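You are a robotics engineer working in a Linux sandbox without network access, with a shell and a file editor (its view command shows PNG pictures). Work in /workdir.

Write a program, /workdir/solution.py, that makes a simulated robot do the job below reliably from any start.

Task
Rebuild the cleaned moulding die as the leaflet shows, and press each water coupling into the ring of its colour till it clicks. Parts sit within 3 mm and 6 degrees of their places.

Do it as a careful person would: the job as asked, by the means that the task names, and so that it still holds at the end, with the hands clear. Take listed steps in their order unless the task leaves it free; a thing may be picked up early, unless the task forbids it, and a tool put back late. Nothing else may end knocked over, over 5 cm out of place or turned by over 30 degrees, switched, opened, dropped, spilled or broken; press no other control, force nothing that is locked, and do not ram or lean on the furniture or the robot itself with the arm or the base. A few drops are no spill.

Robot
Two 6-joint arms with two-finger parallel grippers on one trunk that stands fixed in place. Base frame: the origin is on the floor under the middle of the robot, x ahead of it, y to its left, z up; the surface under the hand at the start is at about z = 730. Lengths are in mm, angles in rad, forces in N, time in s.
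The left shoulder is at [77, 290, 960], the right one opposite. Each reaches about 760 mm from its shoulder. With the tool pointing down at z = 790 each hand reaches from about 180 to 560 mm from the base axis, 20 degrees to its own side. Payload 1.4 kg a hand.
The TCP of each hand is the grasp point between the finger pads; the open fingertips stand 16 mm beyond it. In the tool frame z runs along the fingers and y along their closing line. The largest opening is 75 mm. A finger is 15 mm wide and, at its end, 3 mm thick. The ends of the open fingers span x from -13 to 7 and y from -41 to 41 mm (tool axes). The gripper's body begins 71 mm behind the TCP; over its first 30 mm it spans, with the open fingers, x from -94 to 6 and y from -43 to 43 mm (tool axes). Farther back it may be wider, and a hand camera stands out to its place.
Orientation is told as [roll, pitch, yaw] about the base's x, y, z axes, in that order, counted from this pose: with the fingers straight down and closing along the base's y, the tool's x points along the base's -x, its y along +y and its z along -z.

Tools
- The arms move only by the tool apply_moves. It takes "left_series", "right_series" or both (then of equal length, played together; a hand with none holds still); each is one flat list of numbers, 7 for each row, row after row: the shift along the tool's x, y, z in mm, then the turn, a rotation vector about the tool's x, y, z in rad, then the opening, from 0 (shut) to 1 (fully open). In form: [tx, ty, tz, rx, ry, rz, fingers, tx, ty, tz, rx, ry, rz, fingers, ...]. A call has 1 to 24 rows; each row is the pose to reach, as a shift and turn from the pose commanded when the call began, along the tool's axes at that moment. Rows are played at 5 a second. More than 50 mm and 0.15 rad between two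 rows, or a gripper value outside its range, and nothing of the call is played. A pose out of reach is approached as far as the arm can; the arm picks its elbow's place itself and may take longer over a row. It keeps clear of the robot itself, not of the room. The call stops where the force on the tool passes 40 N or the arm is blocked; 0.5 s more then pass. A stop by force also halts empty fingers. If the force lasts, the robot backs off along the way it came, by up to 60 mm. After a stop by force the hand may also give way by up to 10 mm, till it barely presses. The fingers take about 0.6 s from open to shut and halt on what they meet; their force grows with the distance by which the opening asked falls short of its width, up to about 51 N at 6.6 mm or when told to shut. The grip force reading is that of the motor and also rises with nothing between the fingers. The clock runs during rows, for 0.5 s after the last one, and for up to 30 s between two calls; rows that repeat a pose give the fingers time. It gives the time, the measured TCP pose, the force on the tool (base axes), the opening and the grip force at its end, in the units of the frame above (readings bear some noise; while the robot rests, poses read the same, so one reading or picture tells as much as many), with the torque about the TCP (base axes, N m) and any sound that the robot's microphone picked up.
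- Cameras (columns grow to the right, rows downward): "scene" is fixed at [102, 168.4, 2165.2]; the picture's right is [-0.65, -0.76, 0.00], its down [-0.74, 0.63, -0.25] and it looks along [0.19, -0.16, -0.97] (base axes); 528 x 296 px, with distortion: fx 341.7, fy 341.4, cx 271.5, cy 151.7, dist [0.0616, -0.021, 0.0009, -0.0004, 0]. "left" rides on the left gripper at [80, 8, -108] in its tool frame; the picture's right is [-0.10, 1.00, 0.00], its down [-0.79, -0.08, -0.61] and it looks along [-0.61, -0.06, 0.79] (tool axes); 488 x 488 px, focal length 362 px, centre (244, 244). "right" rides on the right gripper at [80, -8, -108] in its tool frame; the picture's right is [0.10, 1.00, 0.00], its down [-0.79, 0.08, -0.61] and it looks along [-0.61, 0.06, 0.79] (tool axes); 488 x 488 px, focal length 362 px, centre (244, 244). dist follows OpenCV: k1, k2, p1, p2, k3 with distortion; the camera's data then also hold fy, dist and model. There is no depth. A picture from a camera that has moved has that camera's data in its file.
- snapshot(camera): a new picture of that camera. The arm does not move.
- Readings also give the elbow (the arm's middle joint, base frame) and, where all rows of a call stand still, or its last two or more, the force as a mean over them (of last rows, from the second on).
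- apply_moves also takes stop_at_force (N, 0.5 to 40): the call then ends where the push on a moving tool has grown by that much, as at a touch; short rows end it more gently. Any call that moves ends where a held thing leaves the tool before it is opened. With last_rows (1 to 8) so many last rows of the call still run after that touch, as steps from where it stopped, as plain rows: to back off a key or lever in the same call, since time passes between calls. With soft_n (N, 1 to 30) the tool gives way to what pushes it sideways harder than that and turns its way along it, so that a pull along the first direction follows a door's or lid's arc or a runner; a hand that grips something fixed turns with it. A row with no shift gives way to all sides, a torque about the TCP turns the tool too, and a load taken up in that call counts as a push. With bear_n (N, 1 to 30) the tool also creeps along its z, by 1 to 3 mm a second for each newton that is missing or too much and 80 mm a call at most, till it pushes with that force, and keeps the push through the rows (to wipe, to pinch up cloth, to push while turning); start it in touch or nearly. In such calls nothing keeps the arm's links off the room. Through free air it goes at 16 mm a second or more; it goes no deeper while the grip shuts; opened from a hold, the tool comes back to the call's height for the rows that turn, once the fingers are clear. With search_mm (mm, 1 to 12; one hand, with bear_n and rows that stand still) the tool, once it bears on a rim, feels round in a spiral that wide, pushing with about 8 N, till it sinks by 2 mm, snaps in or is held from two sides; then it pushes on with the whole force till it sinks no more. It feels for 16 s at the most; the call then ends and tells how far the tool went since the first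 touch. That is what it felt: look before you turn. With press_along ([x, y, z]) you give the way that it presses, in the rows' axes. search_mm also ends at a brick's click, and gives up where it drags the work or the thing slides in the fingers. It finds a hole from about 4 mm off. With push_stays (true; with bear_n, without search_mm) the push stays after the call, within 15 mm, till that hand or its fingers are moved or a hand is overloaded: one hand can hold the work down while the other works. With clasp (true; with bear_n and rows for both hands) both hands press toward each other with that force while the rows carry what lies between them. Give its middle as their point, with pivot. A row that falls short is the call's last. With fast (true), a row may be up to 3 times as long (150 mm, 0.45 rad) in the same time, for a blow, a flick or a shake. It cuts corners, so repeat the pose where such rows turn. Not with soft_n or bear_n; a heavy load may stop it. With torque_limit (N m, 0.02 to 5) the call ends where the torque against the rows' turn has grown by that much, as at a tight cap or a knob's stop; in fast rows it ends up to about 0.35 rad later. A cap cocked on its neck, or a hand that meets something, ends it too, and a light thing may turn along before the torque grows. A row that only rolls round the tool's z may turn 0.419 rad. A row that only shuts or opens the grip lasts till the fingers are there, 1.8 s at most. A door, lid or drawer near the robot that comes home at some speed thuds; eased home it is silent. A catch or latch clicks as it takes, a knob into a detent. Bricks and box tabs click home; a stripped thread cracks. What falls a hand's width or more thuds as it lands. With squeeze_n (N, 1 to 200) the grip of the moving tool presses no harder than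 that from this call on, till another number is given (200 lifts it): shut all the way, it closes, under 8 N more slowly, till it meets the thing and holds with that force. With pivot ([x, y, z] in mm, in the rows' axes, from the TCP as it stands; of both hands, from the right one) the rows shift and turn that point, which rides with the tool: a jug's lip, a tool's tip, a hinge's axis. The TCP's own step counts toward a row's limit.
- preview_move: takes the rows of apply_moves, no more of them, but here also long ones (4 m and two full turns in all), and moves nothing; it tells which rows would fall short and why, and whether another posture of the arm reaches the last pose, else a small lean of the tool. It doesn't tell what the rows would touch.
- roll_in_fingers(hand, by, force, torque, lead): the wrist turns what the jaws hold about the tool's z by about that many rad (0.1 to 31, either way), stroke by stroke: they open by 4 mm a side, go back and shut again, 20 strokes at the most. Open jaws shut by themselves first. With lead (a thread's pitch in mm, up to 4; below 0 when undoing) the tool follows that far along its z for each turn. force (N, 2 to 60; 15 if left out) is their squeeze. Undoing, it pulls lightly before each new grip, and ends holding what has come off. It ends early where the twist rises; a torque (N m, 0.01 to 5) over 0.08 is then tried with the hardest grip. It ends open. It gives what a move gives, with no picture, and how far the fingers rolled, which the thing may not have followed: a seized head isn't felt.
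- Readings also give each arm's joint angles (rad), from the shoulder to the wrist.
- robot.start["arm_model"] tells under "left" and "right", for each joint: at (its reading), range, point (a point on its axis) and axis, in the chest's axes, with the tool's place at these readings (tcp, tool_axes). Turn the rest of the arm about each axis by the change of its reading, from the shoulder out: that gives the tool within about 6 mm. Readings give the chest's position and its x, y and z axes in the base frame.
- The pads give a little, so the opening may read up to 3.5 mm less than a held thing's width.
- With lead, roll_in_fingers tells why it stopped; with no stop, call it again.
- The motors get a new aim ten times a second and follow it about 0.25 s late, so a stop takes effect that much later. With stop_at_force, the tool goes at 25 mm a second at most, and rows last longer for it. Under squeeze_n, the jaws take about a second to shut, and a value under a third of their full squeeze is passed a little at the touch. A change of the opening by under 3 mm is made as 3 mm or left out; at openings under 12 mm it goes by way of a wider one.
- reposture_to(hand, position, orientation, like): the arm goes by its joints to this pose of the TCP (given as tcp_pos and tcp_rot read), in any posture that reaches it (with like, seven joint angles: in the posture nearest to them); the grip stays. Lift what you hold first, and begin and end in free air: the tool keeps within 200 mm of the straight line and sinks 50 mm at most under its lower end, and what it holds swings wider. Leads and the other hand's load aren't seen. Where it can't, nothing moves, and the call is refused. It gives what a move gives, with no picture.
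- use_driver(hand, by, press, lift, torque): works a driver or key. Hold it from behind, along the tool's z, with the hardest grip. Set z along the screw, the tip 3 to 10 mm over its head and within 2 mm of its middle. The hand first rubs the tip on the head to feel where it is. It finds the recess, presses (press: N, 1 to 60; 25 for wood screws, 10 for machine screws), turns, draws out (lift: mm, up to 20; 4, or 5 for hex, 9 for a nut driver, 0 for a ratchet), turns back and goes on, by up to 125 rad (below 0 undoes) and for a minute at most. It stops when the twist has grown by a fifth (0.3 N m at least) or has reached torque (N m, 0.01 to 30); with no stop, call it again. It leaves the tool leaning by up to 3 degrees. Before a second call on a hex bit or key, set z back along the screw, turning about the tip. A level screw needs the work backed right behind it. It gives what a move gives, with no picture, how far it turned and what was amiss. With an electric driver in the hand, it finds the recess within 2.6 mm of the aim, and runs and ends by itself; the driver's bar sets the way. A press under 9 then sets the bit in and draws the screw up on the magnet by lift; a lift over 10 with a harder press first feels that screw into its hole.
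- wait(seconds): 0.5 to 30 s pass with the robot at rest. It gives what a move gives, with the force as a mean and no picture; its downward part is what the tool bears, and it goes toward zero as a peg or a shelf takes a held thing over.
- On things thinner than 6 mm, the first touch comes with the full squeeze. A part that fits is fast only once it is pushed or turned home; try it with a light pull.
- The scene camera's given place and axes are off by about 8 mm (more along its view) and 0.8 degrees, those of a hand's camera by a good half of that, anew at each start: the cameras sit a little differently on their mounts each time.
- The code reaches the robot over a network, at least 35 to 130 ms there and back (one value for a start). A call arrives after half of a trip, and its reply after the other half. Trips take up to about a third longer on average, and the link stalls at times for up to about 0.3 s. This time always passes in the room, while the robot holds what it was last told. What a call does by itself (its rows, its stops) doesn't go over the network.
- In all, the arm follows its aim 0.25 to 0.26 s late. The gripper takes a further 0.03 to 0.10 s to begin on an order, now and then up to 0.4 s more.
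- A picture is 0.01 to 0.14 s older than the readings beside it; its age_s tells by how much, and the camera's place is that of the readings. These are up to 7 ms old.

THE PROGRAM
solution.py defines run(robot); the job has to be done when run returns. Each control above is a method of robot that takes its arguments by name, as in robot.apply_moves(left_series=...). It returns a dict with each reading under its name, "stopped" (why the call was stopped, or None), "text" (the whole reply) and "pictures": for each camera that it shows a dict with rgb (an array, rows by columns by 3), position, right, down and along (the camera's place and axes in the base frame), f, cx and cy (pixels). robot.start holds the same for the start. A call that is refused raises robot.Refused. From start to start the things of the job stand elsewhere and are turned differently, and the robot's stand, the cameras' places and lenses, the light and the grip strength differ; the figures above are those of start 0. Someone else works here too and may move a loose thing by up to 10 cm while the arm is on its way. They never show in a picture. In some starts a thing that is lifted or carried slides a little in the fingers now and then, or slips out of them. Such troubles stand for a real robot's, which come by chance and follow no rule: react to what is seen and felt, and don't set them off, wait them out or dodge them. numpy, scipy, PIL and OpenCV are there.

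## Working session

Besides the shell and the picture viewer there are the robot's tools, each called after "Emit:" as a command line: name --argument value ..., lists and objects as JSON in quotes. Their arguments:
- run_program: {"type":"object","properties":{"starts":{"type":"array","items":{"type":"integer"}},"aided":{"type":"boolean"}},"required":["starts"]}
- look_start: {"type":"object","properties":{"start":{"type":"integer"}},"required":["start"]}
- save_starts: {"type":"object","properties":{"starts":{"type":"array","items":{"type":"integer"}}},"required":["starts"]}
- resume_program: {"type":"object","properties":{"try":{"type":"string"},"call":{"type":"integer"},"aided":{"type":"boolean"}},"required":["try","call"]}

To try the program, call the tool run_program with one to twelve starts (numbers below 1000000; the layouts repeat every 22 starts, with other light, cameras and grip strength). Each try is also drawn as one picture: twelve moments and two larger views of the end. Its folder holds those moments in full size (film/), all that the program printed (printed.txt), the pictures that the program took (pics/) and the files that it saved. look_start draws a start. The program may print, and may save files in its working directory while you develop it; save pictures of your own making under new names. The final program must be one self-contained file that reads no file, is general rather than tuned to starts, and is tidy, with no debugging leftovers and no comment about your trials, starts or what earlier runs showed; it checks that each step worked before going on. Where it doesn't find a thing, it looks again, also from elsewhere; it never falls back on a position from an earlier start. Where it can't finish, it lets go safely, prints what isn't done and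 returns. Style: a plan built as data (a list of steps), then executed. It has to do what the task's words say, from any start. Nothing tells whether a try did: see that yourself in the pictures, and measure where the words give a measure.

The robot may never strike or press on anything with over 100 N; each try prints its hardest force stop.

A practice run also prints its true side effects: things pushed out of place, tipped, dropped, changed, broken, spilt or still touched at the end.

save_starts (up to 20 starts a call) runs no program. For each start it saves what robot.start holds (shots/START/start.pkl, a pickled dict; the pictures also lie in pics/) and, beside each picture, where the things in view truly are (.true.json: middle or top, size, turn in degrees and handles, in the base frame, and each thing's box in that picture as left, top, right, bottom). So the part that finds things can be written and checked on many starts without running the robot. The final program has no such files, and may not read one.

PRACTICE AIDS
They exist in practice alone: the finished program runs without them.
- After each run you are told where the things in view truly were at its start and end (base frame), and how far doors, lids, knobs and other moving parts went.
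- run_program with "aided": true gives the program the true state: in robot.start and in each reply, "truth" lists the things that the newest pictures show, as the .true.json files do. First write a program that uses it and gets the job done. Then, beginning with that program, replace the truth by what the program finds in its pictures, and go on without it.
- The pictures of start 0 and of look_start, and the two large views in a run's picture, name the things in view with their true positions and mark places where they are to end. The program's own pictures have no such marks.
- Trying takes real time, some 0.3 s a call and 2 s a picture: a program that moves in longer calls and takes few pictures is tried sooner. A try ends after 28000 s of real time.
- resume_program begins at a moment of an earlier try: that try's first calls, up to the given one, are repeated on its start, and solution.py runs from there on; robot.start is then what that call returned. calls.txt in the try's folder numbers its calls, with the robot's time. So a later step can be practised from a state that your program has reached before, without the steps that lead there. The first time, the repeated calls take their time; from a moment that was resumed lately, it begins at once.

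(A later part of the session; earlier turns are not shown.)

Emit:
run_program --starts '[0,1,3,4,5,7,10,17]' --aided true

```text
start 0: the program ran to its end; ended at 1489 s after 1024 calls; force stops 0; side effects: half water0 is still touched; picture: runs/024_start0/film.png
truly, at the start (base frame, mm): copper insert middle [328.0, 180.0, 753.0], turned -90.0 degrees; short core pin middle [446.0, 126.0, 754.0], turned 155.0 degrees; tall core pin middle [486.0, 362.0, 761.0], turned 138.0 degrees; steel insert middle [387.0, 381.0, 753.0], turned 103.0 degrees; tall core pin middle [523.0, 176.0, 761.0], turned -25.0 degrees; brass insert middle [541.0, 267.0, 753.0], turned 38.0 degrees; tall core pin middle [522.0, 208.0, 761.0], turned 151.0 degrees; thick guide pillar middle [507.0, -189.0, 774.0], turned -173.0 degrees; guide pillar middle [546.0, -145.0, 774.0], turned -105.0 degrees; guide pillar middle [576.0, -227.0, 766.0], turned -102.0 degrees; guide pillar middle [550.0, -429.0, 774.0], turned 8.0 degrees; lock block middle [323.0, -320.0, 753.0], turned -90.0 degrees; lock block middle [323.0, -380.0, 753.0], turned -90.0 degrees; sprue bush middle [323.0, -245.0, 754.0], turned -90.0 degrees; blue water coupling middle [576.0, -279.0, 739.0], turned -47.0 degrees; red water coupling middle [532.0, -275.0, 747.0], turned 126.0 degrees
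truly, at the end (base frame, mm): copper insert middle [428.0, 30.0, 772.0], turned -90.0 degrees; steel insert middle [428.0, -30.0, 772.0], turned 90.0 degrees; brass insert middle [428.0, -90.0, 772.0], turned -90.0 degrees; thick guide pillar middle [507.0, -189.0, 774.0], turned -173.0 degrees; guide pillar middle [546.0, -145.0, 774.0], turned -105.0 degrees; guide pillar middle [576.0, -227.0, 766.0], turned -102.0 degrees; guide pillar middle [550.0, -429.0, 774.0], turned 8.0 degrees; lock block middle [429.0, -138.0, 774.0], turned -90.0 degrees; lock block middle [428.0, 79.0, 774.0], turned -90.0 degrees; sprue bush middle [374.0, -30.0, 770.0], turned -15.0 degrees; blue water coupling middle [307.0, 119.0, 760.0], turned 164.0 degrees; red water coupling middle [532.0, -275.0, 747.0], turned 126.0 degrees; red water coupling middle [453.0, -435.0, 746.0], turned -35.0 degrees; blue water coupling middle [463.0, -251.0, 746.0], turned -7.0 degrees; mould kit board middle [398.0, -30.0, 744.0], turned -90.0 degrees; die plate middle [428.0, -30.0, 755.0], turned -90.0 degrees
 1.5 if looked else 0.15)
                  ~~~~~~~~~~~~~~~^^^^^^^^^^^^^^^^^^^^^^^^^^^^^^^^^^^^^^^^^^^^^^^^^^^^^^^^^^^^^^^^^^^^
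  File "solution.py", line 1962, in choose_put
    heights = [0] if place.click else [0, 1.5, 3] + [5, 8] * (place.depth > 0)
                                                    ~~~~~~~^~~~~~~~~~~~~~~~~~~
TypeError: can't multiply sequence by non-int of type 'numpy.bool'

++++++++++++ real 1401 cpu 114 MB 375

start 1: the program ran to its end; ended at 1989 s after 1342 calls; force stops 0; side effects: half water3 is still touched; picture: runs/024_start1/film.png
truly, at the start (base frame, mm): copper insert middle [539.0, 229.0, 753.0], turned 35.0 degrees; tall core pin middle [411.0, 361.0, 761.0], turned -29.0 degrees; steel insert middle [475.0, 376.0, 753.0], turned -156.0 degrees; short core pin middle [341.0, 388.0, 754.0], turned 11.0 degrees; tall core pin middle [452.0, 180.0, 761.0], turned -5.0 degrees; brass insert middle [328.0, 260.0, 753.0], turned -90.0 degrees; tall core pin middle [256.0, 398.0, 753.0], turned -88.0 degrees; thick guide pillar middle [488.0, -340.0, 775.0], turned -90.0 degrees; guide pillar middle [533.0, -55.0, 774.0], turned -96.0 degrees; guide pillar middle [567.0, -182.0, 766.0], turned -12.0 degrees; guide pillar middle [448.0, -383.0, 774.0], turned -118.0 degrees; lock block middle [536.0, -338.0, 753.0], turned 8.0 degrees; lock block middle [458.0, -441.0, 753.0], turned -53.0 degrees; sprue bush middle [567.0, -287.0, 745.0], turned 115.0 degrees; blue water coupling middle [551.0, -108.0, 746.0], turned -60.0 degrees; red water coupling middle [462.0, -198.0, 747.0], turned -75.0 degrees
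truly, at the end (base frame, mm): copper insert middle [428.0, 30.0, 772.0], turned 90.0 degrees; tall core pin middle [762.0, 303.0, 736.0], turned -174.0 degrees; steel insert middle [428.0, -29.0, 772.0], turned 90.0 degrees; brass insert middle [428.0, -89.0, 772.0], turned -90.0 degrees; thick guide pillar middle [488.0, -340.0, 775.0], turned -90.0 degrees; guide pillar middle [533.0, -55.0, 774.0], turned -96.0 degrees; guide pillar middle [567.0, -182.0, 766.0], turned -12.0 degrees; guide pillar middle [448.0, -383.0, 774.0], turned -118.0 degrees; lock block middle [428.0, -138.0, 774.0], turned 90.0 degrees; lock block middle [428.0, 78.0, 774.0], turned 90.0 degrees; sprue bush middle [374.0, -30.0, 770.0], turned -163.0 degrees; blue water coupling middle [551.0, -108.0, 746.0], turned -60.0 degrees; red water coupling middle [462.0, -198.0, 747.0], turned -75.0 degrees; red water coupling middle [534.0, -399.0, 747.0], turned 180.0 degrees; blue water coupling middle [307.0, 121.0, 757.0], turned 165.0 degrees; mould kit board middle [398.0, -30.0, 744.0], turned -90.0 degrees
 1.5 if looked else 0.15)
                  ~~~~~~~~~~~~~~~^^^^^^^^^^^^^^^^^^^^^^^^^^^^^^^^^^^^^^^^^^^^^^^^^^^^^^^^^^^^^^^^^^^^
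  File "solution.py", line 1962, in choose_put
    heights = [0] if place.click else [0, 1.5, 3] + [5, 8] * (place.depth > 0)
                                                    ~~~~~~~^~~~~~~~~~~~~~~~~~~
TypeError: can't multiply sequence by non-int of type 'numpy.bool'

++++++++[8]+++ real 1844 cpu 234 MB 421

start 3: the program ran to its end; ended at 4483 s after 2960 calls; force stops 0; side effects: half sprue is still touched; picture: runs/024_start3/film.png
truly, at the start (base frame, mm): copper insert middle [328.0, 130.0, 753.0], turned -90.0 degrees; short core pin middle [448.0, 289.0, 754.0], turned -55.0 degrees; tall core pin middle [424.0, 123.0, 761.0], turned 131.0 degrees; steel insert middle [328.0, 290.0, 753.0], turned -90.0 degrees; short core pin middle [395.0, 348.0, 746.0], turned 157.0 degrees; tall core pin middle [585.0, 215.0, 736.0], turned -96.0 degrees; brass insert middle [448.0, 336.0, 753.0], turned 8.0 degrees; short core pin middle [482.0, 105.0, 754.0], turned 148.0 degrees; tall core pin middle [565.0, 294.0, 753.0], turned -137.0 degrees; thick guide pillar middle [537.0, -225.0, 774.0], turned 109.0 degrees; guide pillar middle [449.0, -347.0, 774.0], turned -62.0 degrees; guide pillar middle [605.0, -87.0, 740.0], turned -88.0 degrees; guide pillar middle [531.0, -443.0, 774.0], turned -128.0 degrees; lock block middle [441.0, -408.0, 753.0], turned 10.0 degrees; lock block middle [457.0, -509.0, 750.0], turned -148.0 degrees; sprue bush middle [465.0, -301.0, 756.0], turned 13.0 degrees
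truly, at the end (base frame, mm): copper insert middle [428.0, -21.0, 772.0], turned -90.0 degrees; short core pin middle [417.0, -81.0, 788.0], turned -144.0 degrees; tall core pin middle [440.0, -140.0, 795.0], turned 56.0 degrees; steel insert middle [429.0, -80.0, 772.0], turned -89.0 degrees; short core pin middle [417.0, -141.0, 788.0], turned 147.0 degrees; tall core pin middle [487.0, -341.0, 761.0], turned 89.0 degrees; brass insert middle [428.0, -141.0, 772.0], turned -90.0 degrees; tall core pin middle [440.0, -80.0, 795.0], turned -174.0 degrees; thick guide pillar middle [537.0, -225.0, 774.0], turned 109.0 degrees; guide pillar middle [449.0, -347.0, 774.0], turned -62.0 degrees; guide pillar middle [605.0, -87.0, 740.0], turned -88.0 degrees; guide pillar middle [531.0, -443.0, 774.0], turned -128.0 degrees; lock block middle [428.0, -188.0, 774.0], turned 90.0 degrees; lock block middle [428.0, 28.0, 774.0], turned -90.0 degrees; sprue bush middle [310.0, -228.0, 765.0], turned 13.0 degrees; blue water coupling middle [573.0, -286.0, 738.0], turned 131.0 degrees
 1.5 if looked else 0.15)
                  ~~~~~~~~~~~~~~~^^^^^^^^^^^^^^^^^^^^^^^^^^^^^^^^^^^^^^^^^^^^^^^^^^^^^^^^^^^^^^^^^^^^
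  File "solution.py", line 1962, in choose_put
    heights = [0] if place.click else [0, 1.5, 3] + [5, 8] * (place.depth > 0)
                                                    ~~~~~~~^~~~~~~~~~~~~~~~~~~
TypeError: can't multiply sequence by non-int of type 'numpy.bool'

+++[3][4][5]++[8]++ real 4231 cpu 442 MB 844

start 4: the program ran to its end; ended at 4904 s after 3759 calls; force stops 0; side effects: half core tall2 is still touched; picture: runs/024_start4/film.png
truly, at the start (base frame, mm): copper insert middle [378.0, 280.0, 753.0], turned -90.0 degrees; short core pin middle [558.0, 248.0, 754.0], turned -77.0 degrees; steel insert middle [617.0, 327.0, 751.0], turned 68.0 degrees; brass insert middle [525.0, 496.0, 752.0], turned 8.0 degrees; tall core pin middle [280.0, 209.0, 753.0], turned -10.0 degrees; thick guide pillar middle [505.0, -233.0, 774.0], turned -23.0 degrees; guide pillar middle [665.0, -164.0, 766.0], turned -10.0 degrees; guide pillar middle [482.0, -96.0, 774.0], turned 66.0 degrees; guide pillar middle [546.0, -336.0, 774.0], turned -141.0 degrees; lock block middle [373.0, -220.0, 753.0], turned -90.0 degrees; lock block middle [373.0, -280.0, 753.0], turned -90.0 degrees; sprue bush middle [589.0, -92.0, 753.0], turned -86.0 degrees; blue water coupling middle [549.0, -164.0, 757.0], turned 175.0 degrees; red water coupling middle [539.0, -98.0, 747.0], turned -154.0 degrees; red water coupling middle [502.0, -337.0, 746.0], turned -66.0 degrees; blue water coupling middle [589.0, -263.0, 746.0], turned 51.0 degrees
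truly, at the end (base frame, mm): copper insert middle [479.0, 130.0, 772.0], turned -90.0 degrees; steel insert middle [480.0, 70.0, 772.0], turned -90.0 degrees; tall core pin middle [427.0, 488.0, 761.0], turned 152.0 degrees; brass insert middle [480.0, 9.0, 772.0], turned -180.0 degrees; short core pin middle [467.0, 70.0, 788.0], turned -105.0 degrees; tall core pin middle [491.0, 9.0, 818.0], turned 35.0 degrees; thick guide pillar middle [506.0, -233.0, 774.0], turned -23.0 degrees; guide pillar middle [665.0, -164.0, 766.0], turned -10.0 degrees; guide pillar middle [483.0, -96.0, 774.0], turned 66.0 degrees; guide pillar middle [547.0, -336.0, 774.0], turned -141.0 degrees; lock block middle [374.0, -220.0, 753.0], turned -90.0 degrees; lock block middle [374.0, -280.0, 753.0], turned -90.0 degrees; sprue bush middle [590.0, -92.0, 753.0], turned -86.0 degrees; blue water coupling middle [550.0, -164.0, 757.0], turned 175.0 degrees; red water coupling middle [540.0, -98.0, 747.0], turned -154.0 degrees; red water coupling middle [503.0, -337.0, 746.0], turned -66.0 degrees
^^^^^^^^^^^^^^^^^^^^^^^^^^^^^^^^^^^^^^^^^^^^
  File "solution.py", line 1214, in send
    self.reply = self.robot.apply_moves(**self.rows(commands[:count]))
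                 ~~~~~~~~~~~~~~~~~~~~~~^^^^^^^^^^^^^^^^^^^^^^^^^^^^^^^
  File "solution.py", line 2178, in f
    if time.time()-T0>LIMIT: raise TimeoutError('LIMIT')
                             ^^^^^^^^^^^^^^^^^^^^^^^^^^^
TimeoutError: LIMIT

+++[3]++ real 4501 cpu 232 MB 808

start 5: the program ran to its end; ended at 1642 s after 1127 calls; force stops 0; side effects: half water0 is still touched; picture: runs/024_start5/film.png
truly, at the start (base frame, mm): copper insert middle [486.0, 162.0, 753.0], turned 1.0 degrees; short core pin middle [205.0, 360.0, 754.0], turned 32.0 degrees; tall core pin middle [480.0, 217.0, 761.0], turned -15.0 degrees; steel insert middle [278.0, 340.0, 753.0], turned -90.0 degrees; short core pin middle [366.0, 389.0, 754.0], turned 178.0 degrees; tall core pin middle [442.0, 344.0, 761.0], turned 93.0 degrees; brass insert middle [415.0, 161.0, 753.0], turned -169.0 degrees; short core pin middle [513.0, 392.0, 746.0], turned -127.0 degrees; tall core pin middle [505.0, 95.0, 761.0], turned -92.0 degrees; thick guide pillar middle [556.0, -250.0, 766.0], turned 44.0 degrees; guide pillar middle [532.0, -149.0, 766.0], turned -175.0 degrees; guide pillar middle [486.0, -156.0, 774.0], turned 12.0 degrees; guide pillar middle [382.0, -460.0, 766.0], turned -95.0 degrees; lock block middle [483.0, -263.0, 753.0], turned -158.0 degrees; lock block middle [402.0, -398.0, 753.0], turned -21.0 degrees; sprue bush middle [273.0, -245.0, 754.0], turned -90.0 degrees
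truly, at the end (base frame, mm): copper insert middle [378.0, 30.0, 772.0], turned -90.0 degrees; short core pin middle [366.0, 30.0, 788.0], turned 53.0 degrees; tall core pin middle [390.0, -90.0, 795.0], turned -15.0 degrees; steel insert middle [378.0, -30.0, 772.0], turned 90.0 degrees; short core pin middle [366.0, -89.0, 788.0], turned 142.0 degrees; tall core pin middle [389.0, -30.0, 795.0], turned 33.0 degrees; brass insert middle [378.0, -90.0, 772.0], turned 90.0 degrees; short core pin middle [366.0, -30.0, 788.0], turned -149.0 degrees; tall core pin middle [390.0, 30.0, 795.0], turned -67.0 degrees; thick guide pillar middle [556.0, -250.0, 766.0], turned 44.0 degrees; guide pillar middle [532.0, -149.0, 766.0], turned -175.0 degrees; guide pillar middle [486.0, -156.0, 774.0], turned 12.0 degrees; guide pillar middle [382.0, -460.0, 766.0], turned -95.0 degrees; lock block middle [378.0, 78.0, 774.0], turned -90.0 degrees; lock block middle [378.0, -138.0, 774.0], turned -90.0 degrees; sprue bush middle [324.0, -30.0, 770.0], turned -90.0 degrees
 1.5 if looked else 0.15)
                  ~~~~~~~~~~~~~~~^^^^^^^^^^^^^^^^^^^^^^^^^^^^^^^^^^^^^^^^^^^^^^^^^^^^^^^^^^^^^^^^^^^^
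  File "solution.py", line 1962, in choose_put
    heights = [0] if place.click else [0, 1.5, 3] + [5, 8] * (place.depth > 0)
                                                    ~~~~~~~^~~~~~~~~~~~~~~~~~~
TypeError: can't multiply sequence by non-int of type 'numpy.bool'

++++++++++++ real 1546 cpu 133 MB 402

start 7: the program ran to its end; ended at 3767 s after 2417 calls; force stops 0; side effects: half water0 is still touched; picture: runs/024_start7/film.png
truly, at the start (base frame, mm): copper insert middle [487.0, 446.0, 752.0], turned -143.0 degrees; short core pin middle [361.0, 494.0, 736.0], turned -103.0 degrees; tall core pin middle [494.0, 193.0, 761.0], turned 122.0 degrees; steel insert middle [577.0, 321.0, 753.0], turned 117.0 degrees; tall core pin middle [594.0, 221.0, 761.0], turned -166.0 degrees; brass insert middle [613.0, 401.0, 752.0], turned -123.0 degrees; short core pin middle [537.0, 218.0, 754.0], turned 75.0 degrees; tall core pin middle [585.0, 160.0, 761.0], turned 118.0 degrees; thick guide pillar middle [578.0, -301.0, 774.0], turned 37.0 degrees; guide pillar middle [502.0, -138.0, 774.0], turned 42.0 degrees; guide pillar middle [583.0, -238.0, 774.0], turned 69.0 degrees; guide pillar middle [570.0, -364.0, 774.0], turned 44.0 degrees; lock block middle [373.0, -270.0, 753.0], turned -90.0 degrees; lock block middle [373.0, -330.0, 753.0], turned -90.0 degrees; sprue bush middle [591.0, -37.0, 753.0], turned -159.0 degrees; blue water coupling middle [489.0, -265.0, 746.0], turned -31.0 degrees
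truly, at the end (base frame, mm): copper insert middle [478.0, 80.0, 772.0], turned 0.0 degrees; short core pin middle [389.0, 62.0, 744.0], turned -173.0 degrees; tall core pin middle [466.0, -53.0, 774.0], turned 134.0 degrees; steel insert middle [478.0, 20.0, 772.0], turned 90.0 degrees; tall core pin middle [469.0, -36.0, 778.0], turned -121.0 degrees; brass insert middle [614.0, 401.0, 752.0], turned -123.0 degrees; tall core pin middle [477.0, -27.0, 770.0], turned -11.0 degrees; thick guide pillar middle [578.0, -301.0, 774.0], turned 37.0 degrees; guide pillar middle [502.0, -138.0, 774.0], turned 42.0 degrees; guide pillar middle [583.0, -238.0, 774.0], turned 69.0 degrees; guide pillar middle [570.0, -364.0, 774.0], turned 44.0 degrees; lock block middle [478.0, -88.0, 774.0], turned -90.0 degrees; lock block middle [478.0, 128.0, 774.0], turned 90.0 degrees; sprue bush middle [424.0, 20.0, 770.0], turned -107.0 degrees; blue water coupling middle [350.0, -7.0, 757.0], turned 155.0 degrees; red water coupling middle [629.0, -149.0, 738.0], turned 87.0 degrees
 1.5 if looked else 0.15)
                  ~~~~~~~~~~~~~~~^^^^^^^^^^^^^^^^^^^^^^^^^^^^^^^^^^^^^^^^^^^^^^^^^^^^^^^^^^^^^^^^^^^^
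  File "solution.py", line 1962, in choose_put
    heights = [0] if place.click else [0, 1.5, 3] + [5, 8] * (place.depth > 0)
                                                    ~~~~~~~^~~~~~~~~~~~~~~~~~~
TypeError: can't multiply sequence by non-int of type 'numpy.bool'

++[2][3][4][5][6][7][8]+++ real 3120 cpu 549 MB 844

start 10: the program ran to its end; ended at 2308 s after 1386 calls; force stops 0; side effects: half water0 is still touched; picture: runs/024_start10/film.png
truly, at the start (base frame, mm): copper insert middle [378.0, 280.0, 753.0], turned -90.0 degrees; short core pin middle [267.0, 440.0, 736.0], turned 103.0 degrees; tall core pin middle [592.0, 409.0, 761.0], turned -179.0 degrees; steel insert middle [405.0, 500.0, 751.0], turned 25.0 degrees; short core pin middle [518.0, 247.0, 754.0], turned -14.0 degrees; tall core pin middle [485.0, 261.0, 761.0], turned -42.0 degrees; brass insert middle [520.0, 487.0, 753.0], turned -56.0 degrees; short core pin middle [594.0, 485.0, 754.0], turned 17.0 degrees; thick guide pillar middle [650.0, -50.0, 766.0], turned -97.0 degrees; guide pillar middle [585.0, 4.0, 774.0], turned -88.0 degrees; guide pillar middle [595.0, -87.0, 774.0], turned 163.0 degrees; guide pillar middle [573.0, -376.0, 763.0], turned 175.0 degrees; lock block middle [492.0, -139.0, 753.0], turned -122.0 degrees; lock block middle [373.0, -280.0, 753.0], turned -90.0 degrees; sprue bush middle [521.0, -88.0, 753.0], turned 5.0 degrees; blue water coupling middle [580.0, -215.0, 746.0], turned 91.0 degrees
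truly, at the end (base frame, mm): copper insert middle [478.0, 130.0, 772.0], turned -90.0 degrees; steel insert middle [478.0, 70.0, 772.0], turned -90.0 degrees; brass insert middle [478.0, 10.0, 772.0], turned -90.0 degrees; thick guide pillar middle [650.0, -50.0, 766.0], turned -97.0 degrees; guide pillar middle [585.0, 4.0, 774.0], turned -88.0 degrees; guide pillar middle [595.0, -87.0, 774.0], turned 163.0 degrees; guide pillar middle [573.0, -376.0, 763.0], turned 173.0 degrees; lock block middle [478.0, -38.0, 774.0], turned -90.0 degrees; lock block middle [478.0, 178.0, 774.0], turned -90.0 degrees; sprue bush middle [424.0, 70.0, 770.0], turned 28.0 degrees; blue water coupling middle [353.0, 38.0, 759.0], turned 138.0 degrees; red water coupling middle [618.0, -234.0, 740.0], turned -35.0 degrees; red water coupling middle [300.0, -364.0, 740.0], turned -140.0 degrees; blue water coupling middle [589.0, -31.0, 746.0], turned 80.0 degrees; mould kit board middle [448.0, 70.0, 744.0], turned -90.0 degrees; die plate middle [478.0, 70.0, 755.0], turned -90.0 degrees
 1.5 if looked else 0.15)
                  ~~~~~~~~~~~~~~~^^^^^^^^^^^^^^^^^^^^^^^^^^^^^^^^^^^^^^^^^^^^^^^^^^^^^^^^^^^^^^^^^^^^
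  File "solution.py", line 1962, in choose_put
    heights = [0] if place.click else [0, 1.5, 3] + [5, 8] * (place.depth > 0)
                                                    ~~~~~~~^~~~~~~~~~~~~~~~~~~
TypeError: can't multiply sequence by non-int of type 'numpy.bool'

+++++[5]++++++ real 2040 cpu 435 MB 744

start 17: the program ran to its end; ended at 1137 s after 770 calls; force stops 0; side effects: half water0 is still touched; picture: runs/024_start17/film.png
truly, at the start (base frame, mm): copper insert middle [328.0, 130.0, 753.0], turned -90.0 degrees; short core pin middle [553.0, 164.0, 754.0], turned -90.0 degrees; tall core pin middle [515.0, 174.0, 761.0], turned 56.0 degrees; short core pin middle [524.0, 238.0, 754.0], turned -109.0 degrees; tall core pin middle [542.0, 86.0, 761.0], turned 149.0 degrees; brass insert middle [328.0, 210.0, 753.0], turned -90.0 degrees; short core pin middle [578.0, 32.0, 736.0], turned -91.0 degrees; tall core pin middle [287.0, 334.0, 761.0], turned 62.0 degrees; thick guide pillar middle [594.0, -284.0, 766.0], turned 156.0 degrees; guide pillar middle [542.0, -93.0, 774.0], turned -128.0 degrees; guide pillar middle [597.0, -148.0, 766.0], turned -60.0 degrees; guide pillar middle [622.0, -438.0, 740.0], turned 106.0 degrees; lock block middle [323.0, -370.0, 753.0], turned -90.0 degrees; lock block middle [457.0, -452.0, 753.0], turned 164.0 degrees; sprue bush middle [486.0, -388.0, 756.0], turned 87.0 degrees; blue water coupling middle [449.0, -238.0, 747.0], turned 25.0 degrees
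truly, at the end (base frame, mm): copper insert middle [428.0, -20.0, 772.0], turned -90.0 degrees; short core pin middle [416.0, -80.0, 788.0], turned -112.0 degrees; tall core pin middle [440.0, -79.0, 795.0], turned 18.0 degrees; steel insert middle [428.0, -80.0, 772.0], turned -90.0 degrees; short core pin middle [416.0, -139.0, 788.0], turned -141.0 degrees; tall core pin middle [440.0, -20.0, 795.0], turned 148.0 degrees; brass insert middle [428.0, -139.0, 772.0], turned -90.0 degrees; short core pin middle [416.0, -20.0, 788.0], turned -99.0 degrees; tall core pin middle [440.0, -140.0, 795.0], turned -50.0 degrees; thick guide pillar middle [594.0, -284.0, 766.0], turned 156.0 degrees; guide pillar middle [542.0, -93.0, 774.0], turned -128.0 degrees; guide pillar middle [597.0, -148.0, 766.0], turned -60.0 degrees; guide pillar middle [622.0, -438.0, 740.0], turned 106.0 degrees; lock block middle [428.0, 28.0, 774.0], turned -90.0 degrees; lock block middle [428.0, -187.0, 774.0], turned -90.0 degrees; sprue bush middle [374.0, -80.0, 770.0], turned 95.0 degrees
 1.5 if looked else 0.15)
                  ~~~~~~~~~~~~~~~^^^^^^^^^^^^^^^^^^^^^^^^^^^^^^^^^^^^^^^^^^^^^^^^^^^^^^^^^^^^^^^^^^^^
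  File "solution.py", line 1962, in choose_put
    heights = [0] if place.click else [0, 1.5, 3] + [5, 8] * (place.depth > 0)
                                                    ~~~~~~~^~~~~~~~~~~~~~~~~~~
TypeError: can't multiply sequence by non-int of type 'numpy.bool'

++++++++++++ real 961 cpu 99 MB 391
```

```bash
cd /workdir && wc -l src/*.py dev_tail.py && cat mk.sh && cat lg.py && ls runs | tail -20
```

```text
   107 src/a_geom.py
   151 src/b_arm.py
   215 src/c_solids.py
    50 src/d_bench.py
    37 src/d_parts.py
    61 src/e_hand.py
   178 src/f_view.py
    59 src/g_fit.py
   113 src/g_votes.py
   156 src/g_wsearch.py
   255 src/h_arm.py
    45 src/i_look.py
   209 src/j_grips.py
   124 src/k_bench.py
   401 src/l_job.py
    95 dev_tail.py
  2256 total
#!/bin/sh
# [LIMIT=secs] [EXP=file] mk.sh 'ONLY list|{start:list}' 'RESUME path'
cd /workdir; { cat src/[a-w]_*.py; echo; echo "ONLY=${1:-None};RESUME=${2:-None};LIMIT=${LIMIT:-2700}"; cat sig.txt dev_tail.py $EXP; } > solution.py; python3 -m py_compile solution.py && (python3 -m pyflakes solution.py 2>/dev/null | head)
import sys,re
# lg.py run fromcall tocall [extra-exclude-regex] [maxlines]
f=sys.argv[1];a,b=int(sys.argv[2]),int(sys.argv[3]);ex=sys.argv[4] if len(sys.argv)>4 else 'align|settled|took True|crept|grip ';n=0
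for l in open(f'runs/{f}/log.txt'):
    m=re.match(r'\[(\d+) \d+s\] *(.*)',l)
    if not m or not a<=int(m[1])<=b or re.search(ex,l) or 'TEXT' in l and ('sank' in l or 'stopped in row' in l): continue
    t=m[2]
    for x,y in ((r'left joints allow.*?\] |right joints allow.*?\] ',''),(r'the (left|right) tool went since the first touch:','since'),(r'stopped in row \d+ \(\w+ hand\): ',''),(r'; the commanded pose is now the measured one',''),(' water coupling','C'),(' core pin','P'),('guide pillar','pillar'),(r'pic \d+ ',''),('share ',''),(r'\.0\b',''),(r'-0\b(?!\.)','0'),('tip xy off ',''),(' False$',''),(r'(fit \w+ \S+ d \[.*?\]) \[.*?\]',r'\1')): t=re.sub(x,y,t)
    print(m[1],t[:170]);n+=1
    if n>=int(sys.argv[5] if len(sys.argv)>5 else 90): break
018_start19
018_start2
018_start3
018_start4
019_start0
019_start1
019_start2
019_start3
020_start18
021_start18
022_start18
023_start18
024_start0
024_start1
024_start10
024_start17
024_start3
024_start4
024_start5
024_start7
```

```bash
cd /workdir && cat src/l_job.py
```

```text
# -------------------------------------------------------------------- the job

@dataclass(frozen=True)
class Step:
    """A part goes depth mm deep into the hole at (x, y), whose mouth is at the given height."""

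    name: str
    x: float
    y: float
    depth: float
    mouth: float = 0.0
    click: bool = False


PLAN = [*(Step(f"{metal} insert", 0, y, 16) for metal, y in (("copper", 60), ("steel", 0), ("brass", -60))),
        *(Step("short core pin", -12, y, 15, 14) for y in (-60, 0, 60)),
        *(Step("tall core pin", 12, y, 15, 14) for y in (-60, 0, 60)),
        *(Step("lock block", 0, y, 15) for y in (108, -108)),
        Step("sprue bush", -54, 0, 18),
        *(Step(f"{colour} water coupling", x, y, 12, click=True) for colour, x, y in RINGS),
        *(Step("thick guide pillar" if r > 8 else "guide pillar", x, y, 20) for x, y, r in PILLAR_HOLES)]

# Views of the die that calibrate an arm: distance, heading, lean and roll of the hand.
FIRST_LOOKS = [(400, 0.3, 0.3, 0), (300, 1.1, 0.1, 0.25), (280, 0.5, 0.55, 0), (290, -0.8, 0.1, -0.3),
               (270, -0.5, 0.5, 0.3), (280, 0.2, -0.15, 0), (280, 1.0, 0.3, -0.35)]
BENCH_AREA = [-226, -540], [250, 540]
TIPS = np.array([1.0, 0, 10])


def unexplored():
    """Heights that allow for anything on the bench and for the leaflet behind it."""
    x, y = (corner + np.arange(size) for corner, size in zip(Heights.CORNER, Heights.SIZE))
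    leaflet = np.minimum(TABLE + (x[:, None] - 115) * 1.96, 230) * (np.abs(y) < 330)
    return Heights(np.maximum(45, leaflet).astype(np.float32))


class Job:
    def __init__(self, robot):
        self.base = frame(p=[-428, -20, TABLE - BENCH_HEIGHT])
        self.arms = [Arm(robot, side, self.base) for side in ("left", "right")]
        self.bench, self.active, self.views = Bench([step.name for step in PLAN]), self.arms[1], []
        self.explored, self.fast = False, False

    # Getting about

    def heights(self, without=None):
        return self.bench.heights(without) if self.explored else unexplored()

    def park(self):
        arm, self.active = self.active, None
        if arm:
            arm.go(arm.cal.base @ frame(tool_axes(0.5 * arm.sign, 0.1), [280, 470 * arm.sign, 930]), self.heights())

    def go(self, arm, tool, load=None):
        """Moves an arm to a frame, with the other one out of its way; False if no way is found."""
        if self.active is not arm:
            self.park()
        self.active = arm
        return arm.go(tool, self.heights(load.part), load.points) if load else arm.go(tool, self.heights())

    # Looking

    def calibrate(self, arm):
        """Learns from pictures of the die where the arm and its camera truly are."""
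        arm.cal.base, views, target = self.base, [], 15 * arm.sign * EY
        for distance, heading, lean, roll in FIRST_LOOKS * 2:
            if len(arm.cal.samples) == len(FIRST_LOOKS):
                break
            tools = viewpoints(arm, target, distance + steps(-40, 40, 40), self.heights(), steps(-0.2, 0.6, 0.1),
                               [roll * arm.sign], 30 if views else 45)
            wanted = tool_axes(arm.radial(target) + heading * arm.sign, lean, roll * arm.sign)
            unlike = norm(turn_of(tools[:, :3, :3] @ wanted.T))
            unlike += np.abs(norm(apply(tools, arm.cal.mount()[:3, 3]) - target) - distance) / 200
            if not any(self.go(arm, tool) for tool in tools[np.argsort(unlike)[:4]]):
                continue
            view = arm.look()
            guess, covariance = view.camera, find_die(view)
            if covariance is None:
                continue
            if not self.views + views:
                error, spot = view.camera @ inv(guess), view.ground(view.lens.centre, 0)
                arm.cal.base = (frame(turn(turn_of(error[:3, :3]) * EZ), spot)
                                @ frame(p=-apply(inv(error), spot) * [1, 1, 0]) @ self.base)
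            arm.cal.learn(*view.readings, view.camera, covariance)
            views.append(view)
        if len(views) < 4:
            raise Trouble(f"the {arm.side} camera does not find the die")
        fingers = View(np.mean([view.rgb for view in views], 0), arm.lens, arm.cal.mount(), np.full(arm.lens.size, 255, np.uint8))
        covariance = align_camera(fingers, finger_outline(), (8, 5, 3, 2, 2), (3, 0.01))[2]
        arm.cal.learn_mount(fingers.camera, covariance)
        self.base = arm.cal.foot(arm.cal.x)
        return views

    def look_over(self, arm, x, y, count, distances):
        """Pictures of the bench at these spots, from many sides."""
        spots = np.c_[x, y, 0 * x]
        spots[:, 2] = self.bench.ground.at(spots) + 10
        tools = viewpoints(arm, spots[::len(spots) // 35 + 1], distances, self.heights())
        return [self.bench.look(arm) for tool in tour(arm, tools, spots, self.bench.heights(), count) if self.go(arm, tool)]

    def look_over_side(self, arm):
        x, y = combinations(np.arange(-220, 215, 30), np.arange(-30, 520, 30) * arm.sign)
        beside = (np.abs(x) > 80) | (np.abs(y) > 130) | self.explored
        arm.opening = OPENING
        return self.look_over(arm, x[beside], y[beside], 12, [270, 340])

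    def survey(self):
        """Calibrates both arms and finds all the parts."""
        for arm in self.arms:
            views = self.calibrate(arm)
            views += self.look_over_side(arm)
            arm.cal.local = np.eye(4)
            for view in views:
                view.camera = arm.cal.tool(*view.readings) @ arm.cal.mount()
                self.bench.align(view, False, self.bench.things())
            balance(views)
            self.views += views
        bench = self.bench
        bench.furniture = find_furniture(self.views)
        bench.ground = bench.ground.plus(bench.furniture)
        bench.search(self.views, *BENCH_AREA)
        self.explored, self.views = True, []

    def search_near(self, arm, lost, reach=130):
        """Looks afresh at the bench round a part that is no longer as it was, and finds again what is missing."""
        bench, spot = self.bench, lost.middle[:2]
        x, y = combinations(*[c + steps(-reach, reach, 26) for c in spot])
        near = (np.hypot(x - spot[0], y - spot[1]) < reach) & (x > -230) & (x < 215)
        arm.opening = OPENING
        views = self.look_over(arm, x[near], y[near], 7, [220, 290])
        bench.loose.remove(lost)
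        bench.search(views, np.maximum(spot - reach - 20, [-230, -600]), spot + reach + 20, lost)

    def search_all(self):
        """Looks over the whole bench again."""
        views = [view for arm in self.arms for view in self.look_over_side(arm)]
        self.bench.search(views, *BENCH_AREA)

    # Carrying

    def clear_above(self, arm, tool, direction, least, load=None):
        """The nearest frame back along a direction at which the hand can shake without touching anything."""
        points = hand_points(arm.opening, arm.cal.mount())
        points = np.vstack([hand_points(load.width, arm.cal.mount()), load.points]) if load else points
        tools = shifted(tool, steps(least, least + 90, 3)[:, None] * direction)
        clear = self.heights(load and load.part).grown(6).headroom(apply(tools, points)) > 9
        return tools[clear.argmax() if clear.any() else -1]

    def let_go(self, arm, opening):
        """Opens the fingers and draws the hand up."""
        with contextlib.suppress(Trouble):
            arm.relax()
        with contextlib.suppress(Trouble):
            arm.grip(opening)
            arm.slide(self.clear_above(arm, arm.aim, way_out(arm.aim), 25), 6)

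    def take(self, move):
        """Grips a part; None if it turns out not to be as the move assumes."""
        part, arm, before = move.part, move.arm, move.part.pose
        arm.opening = min(move.width + 2 * move.play, OPENING)
        hover = self.clear_above(arm, move.tool, way_out(move.tool), 25)
        if not self.go(arm, hover):
            return None
        if not self.bench.confirm(part, self.bench.look(arm)):
            self.search_near(arm, part)
            return None
        if norm(difference(part.pose, before) * [1, 1, 1, 20, 20, 20]) > 3.5:
            return None
        hover, tool = part.pose @ inv(before) @ np.array([hover, move.tool])
        arm.settle(hover, TIPS)
        if not arm.approach(tool, TIPS, 2.2, way_out(tool)) or arm.miss(TIPS)[2] < -4.5:
            raise Trouble(f"something is in the way at the {part.name}")
        for _ in range(3):
            if arm.miss(TIPS)[2] < -0.8:
                arm.creep(tool, TIPS)
        shift = apply(inv(arm.tool), part.middle) - move.held[:3, 3]
        load = Load(part, shifted(move.held, shift * [1, 0, 1]), move.width)
        arm.grip(0)
        if not -4.5 < arm.gap - move.width < 2.5:
            raise Trouble(f"the grip on the {part.name} is not as it should be")
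        arm.point = load.held[:3, 3]
        return load

    def lift(self, arm, load):
        """Lifts a part clear of what is round it; False if it does not follow a light pull."""
        arm.bear(weight(load.part.shape))
        start, clear = arm.tool, self.clear_above(arm, arm.aim, EZ, 0, load)
        for rise in (12, 22):
            if clear[2, 3] - start[2, 3] > 8 and arm.tool[2, 3] - start[2, 3] < 5:
                arm.slide(shifted(start, rise * EZ), 4)
        if arm.miss(arm.point)[2] > 15:
            return False
        arm.slide(shifted(clear, max(arm.aim[2, 3] - clear[2, 3], 0) * EZ), 6)
        return True

    def choose_put(self, arm, load, places, room, inertia):
        """The place and the tool's frame there that suit the way a part is held; it may be let go early."""
        grips, options = Grips([load.held], [load.width], [0]), [(np.inf, None, None)]
        for place in places:
            heights = [0] if place.click else [0, 1.5, 3] + [5, 8] * (place.depth > 0)
            i, early = combinations(np.arange(len(place.poses)), heights)
            poses = shifted(place.poses[i], early[:, None] * EZ)
            tools = poses @ inv(load.held)
            risks = rate(arm, poses, grips, room)[0][:, 0] + place.putting(grips)[i, 0] + 0.12 * early
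            risks += inertia * np.abs(arm.cal.joints(tools) - arm.posture).max(1)
            options.append((risks.min(), place, tools[risks.argmin()]))
        return min(options, key=lambda option: option[0])[1:]

    def bring(self, arm, load, place):
        """Brings a part to rest just above a place, or else above any free one: (the place, the tool's frame there)."""
        room, part, looked, settled = self.bench.room(load.part), load.part, False, False
        for tries_left in range(7, -1, -1):
            place, tool = self.choose_put(arm, load, [place] if place else [], room, 1.5 if looked else 0.15)
            if not place:
                place, tool = self.choose_put(arm, load, stages(part.shape, self.bench.parts(part)), room, 0.15)
            if not place:
                break
            hover = self.clear_above(arm, tool, EZ, place.depth + 13, load)
            off = difference(hover, arm.tool)
            if looked and (norm(off[:2]) < 5 and norm(off[3:]) < 0.08 or not tries_left):
                if not settled:
                    arm.settle(hover, load.tip)
                if settled or not place.tight or not tries_left:
                    return place, tool
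                settled = True
            elif looked and norm(off[:2]) < 15 and norm(off[3:]) < 0.2:
                arm.slide(shifted(hover, max(arm.aim[2, 3] - hover[2, 3], 0) * EZ))
                settled = False
            elif self.go(arm, shifted(hover, max(70 - (hover @ arm.cal.mount())[2, 3], 0) * EZ), load):
                looked, settled = True, False
            else:
                looked = False
                continue
            load.measure(arm, self.bench.look(arm, load))
        raise Trouble(f"there is no place for the {part.name} as it is held")

    def enter(self, arm, load, tool, place):
        """Lowers a part into a tight hole; as long as it lands on the rim, it tries the likeliest spot that is left."""
        def lowered(depth):
            return shifted(tool, [*spot, place.mouth - depth - bottom[2]])

        def reached():
            return place.mouth - apply(arm.tool, load.tip)[2]

        def caught(at):
            return 0.85 * np.exp(-(norm(spots - at[..., None, :]) / 1.3) ** 4)

        bottom, light = apply(tool, load.tip), arm.force
        spots = np.column_stack(combinations(*[steps(-3.5, 3.5, 0.5)] * 2))
        sight_line = unit((bottom - apply(tool, arm.cal.mount()[:3, 3]))[:2])
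        odds = (1 + (spots ** 2).sum(1) - 0.5 * (spots @ sight_line) ** 2) ** -2.5
        for _ in range(8):
            spot = spots[(caught(spots) @ odds).argmax()]
            if not arm.approach(lowered(-1.5), load.tip, 1.6):
                break
            arm.slide(lowered(8), 2)
            if reached() < 4.5:
                arm.bear(light - 2.5, 3)
            if reached() > 4.5:
                full = place.mouth - bottom[2]
                arm.slide(lowered(full + 1), 3, light)
                if reached() < full - 1.5:
                    arm.bear(light - 4, 4)
                return
            odds *= 1 - caught((apply(arm.tool, load.tip) - bottom)[:2])
            arm.slide(lowered(-11), 5, light)
        raise Trouble(f"the {load.part.name} does not go in")

    def press(self, arm, load):
        """Pushes straight down, harder and harder, till it clicks."""
        clicks = arm.clicks
        with contextlib.suppress(Stopped):
            for force in (6, 11, *range(14, 33, 2)):
                if arm.clicks == clicks:
                    arm.bear(-force)
            arm.bear(0.0, 6)
        if arm.clicks == clicks:
            raise Trouble(f"the {load.part.name} does not click")
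        self.fast = True

    def put(self, arm, load, place):
        """Puts a part down; the place that it went to."""
        place, tool = self.bring(arm, load, place)
        if place.tight:
            self.enter(arm, load, tool, place)
        else:
            arm.creep(tool, load.tip)
        if place.click:
            self.press(arm, load)
        load.part.pose = frame((place.pose if place.slack else tool @ load.held)[:3, :3], place.pose[:3, 3])
        return place

    def deliver(self, arm, load, place):
        """Takes a gripped part to a place, or to a free one if that fails; None if it is left anywhere else."""
        for place in [place] * 2 + [None] * 2:
            try:
                if self.lift(arm, load):
                    return self.put(arm, load, place)
                self.fast = True
                return None
            except Dropped:
                raise
            except Trouble as trouble:
                print(trouble)
        points = np.vstack([hand_points(load.width, arm.cal.mount()), load.points])
        arm.creep(shifted(arm.aim, -self.heights(load.part).headroom(apply(arm.tool, points)) * EZ), load.tip)
        return None

    def carry(self, move):
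        """Makes one move of a part, and then sees where the part is."""
        part, arm, load, place = move.part, move.arm, None, None
        try:
            load = self.take(move)
            if not load:
                return
            place = self.deliver(arm, load, move.place)
        except Trouble as trouble:
            print(trouble)
        if load and not place:
            part.pose = arm.tool @ load.held
        self.let_go(arm, move.width + (10 if load else 2 * move.play))
        if not place or not self.bench.confirm(part, self.bench.look(arm), place):
            self.search_near(arm, part)

    # The steps

    def seat(self, step):
        """The place at which a step's part belongs; a pin's hole is where its insert has come to lie."""
        shape, spot = SHAPES[step.name], np.array([step.x, step.y, step.mouth], float)
        for part in self.bench.fitted:
            for x, y, _ in getattr(part.shape, "holes", ()):
                off = apply(part.pose, [x, y, part.shape.half[2]]) - spot
                spot += np.clip(off, -0.5, 0.5) * [0.6, 0.6, 0] * (norm(off) < 5)
        return Place(shape, frame(p=spot + (shape.half[2] - step.depth) * EZ), step.depth, click=step.click)

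    def choose_move(self, parts, seat):
        """The first move of whichever part is easiest to bring to a seat, or None."""
        bench, moves = self.bench, []
        for staged in (False, True):
            for part in parts:
                between = stages(part.shape, bench.parts(part)) if staged else []
                moves.append(first_move(self.arms, part, [seat], between, bench.room(part)))
            if any(move and move.risk < 1.7 for move in moves):
                break
        return min(filter(None, moves), key=lambda move: move.risk, default=None)

    def make_room(self, part):
        """A move that puts aside a neighbour which makes picking a part risky, or None."""
        def risk(*without):
            return min(picks_of(self.arms, part, bench.room(part, *without))[0].min(), 9.0)

        bench = self.bench
        near = [other for other in bench.loose if other is not part and norm(other.middle - part.middle) < 150]
        now = risk()
        if now < 1.5 or now < risk(*near) + 1.2:
            return None
        for other in sorted(near, key=lambda other: risk(other) + norm(other.middle - part.middle) / 200):
            places = [place for place in stages(other.shape, bench.parts(other))
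                      if not over_die(place.pose[:3, 3]) and norm(place.pose[:3, 3] - part.middle) > 120
                      and place.pose[2, 2] > other.pose[2, 2] - 0.5]
            move = first_move(self.arms, other, places, [], bench.room(other)) if places else None
            if move and move.risk < now + 0.5:
                return move
        return None

    def next_move(self, name, seat):
        """What to do next to get a part of this name to a seat; one that is on the die already comes first."""
        parts = [part for part in self.bench.loose if part.name == name]
        on_die = [part for part in parts if over_die(part.middle)]
        move = self.choose_move(on_die, seat) or self.choose_move([part for part in parts if part not in on_die], seat)
        asides = (self.make_room(part) for part in ([move.part] if move else parts))
        return next(filter(None, asides), move)

    def fit(self, step):
        """Carries out one step; whether its part is seen in its place."""
        bench, seat, searches = self.bench, self.seat(step), 0
        for arm in self.arms:
            arm.refused.clear()
        for _ in range(18):
            move, self.fast = self.next_move(step.name, seat), False
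            if move:
                self.carry(move)
            elif searches < 2:
                searches += 1
                self.search_all()
            else:
                break
            if (self.fast or not step.click) and bench.accept(step.name, seat):
                return True
        return False


def run(robot):
    job = Job(robot)
    job.survey()
    for step in PLAN:
        if not job.fit(step):
            print("not done:", step.name)
    job.park()
```

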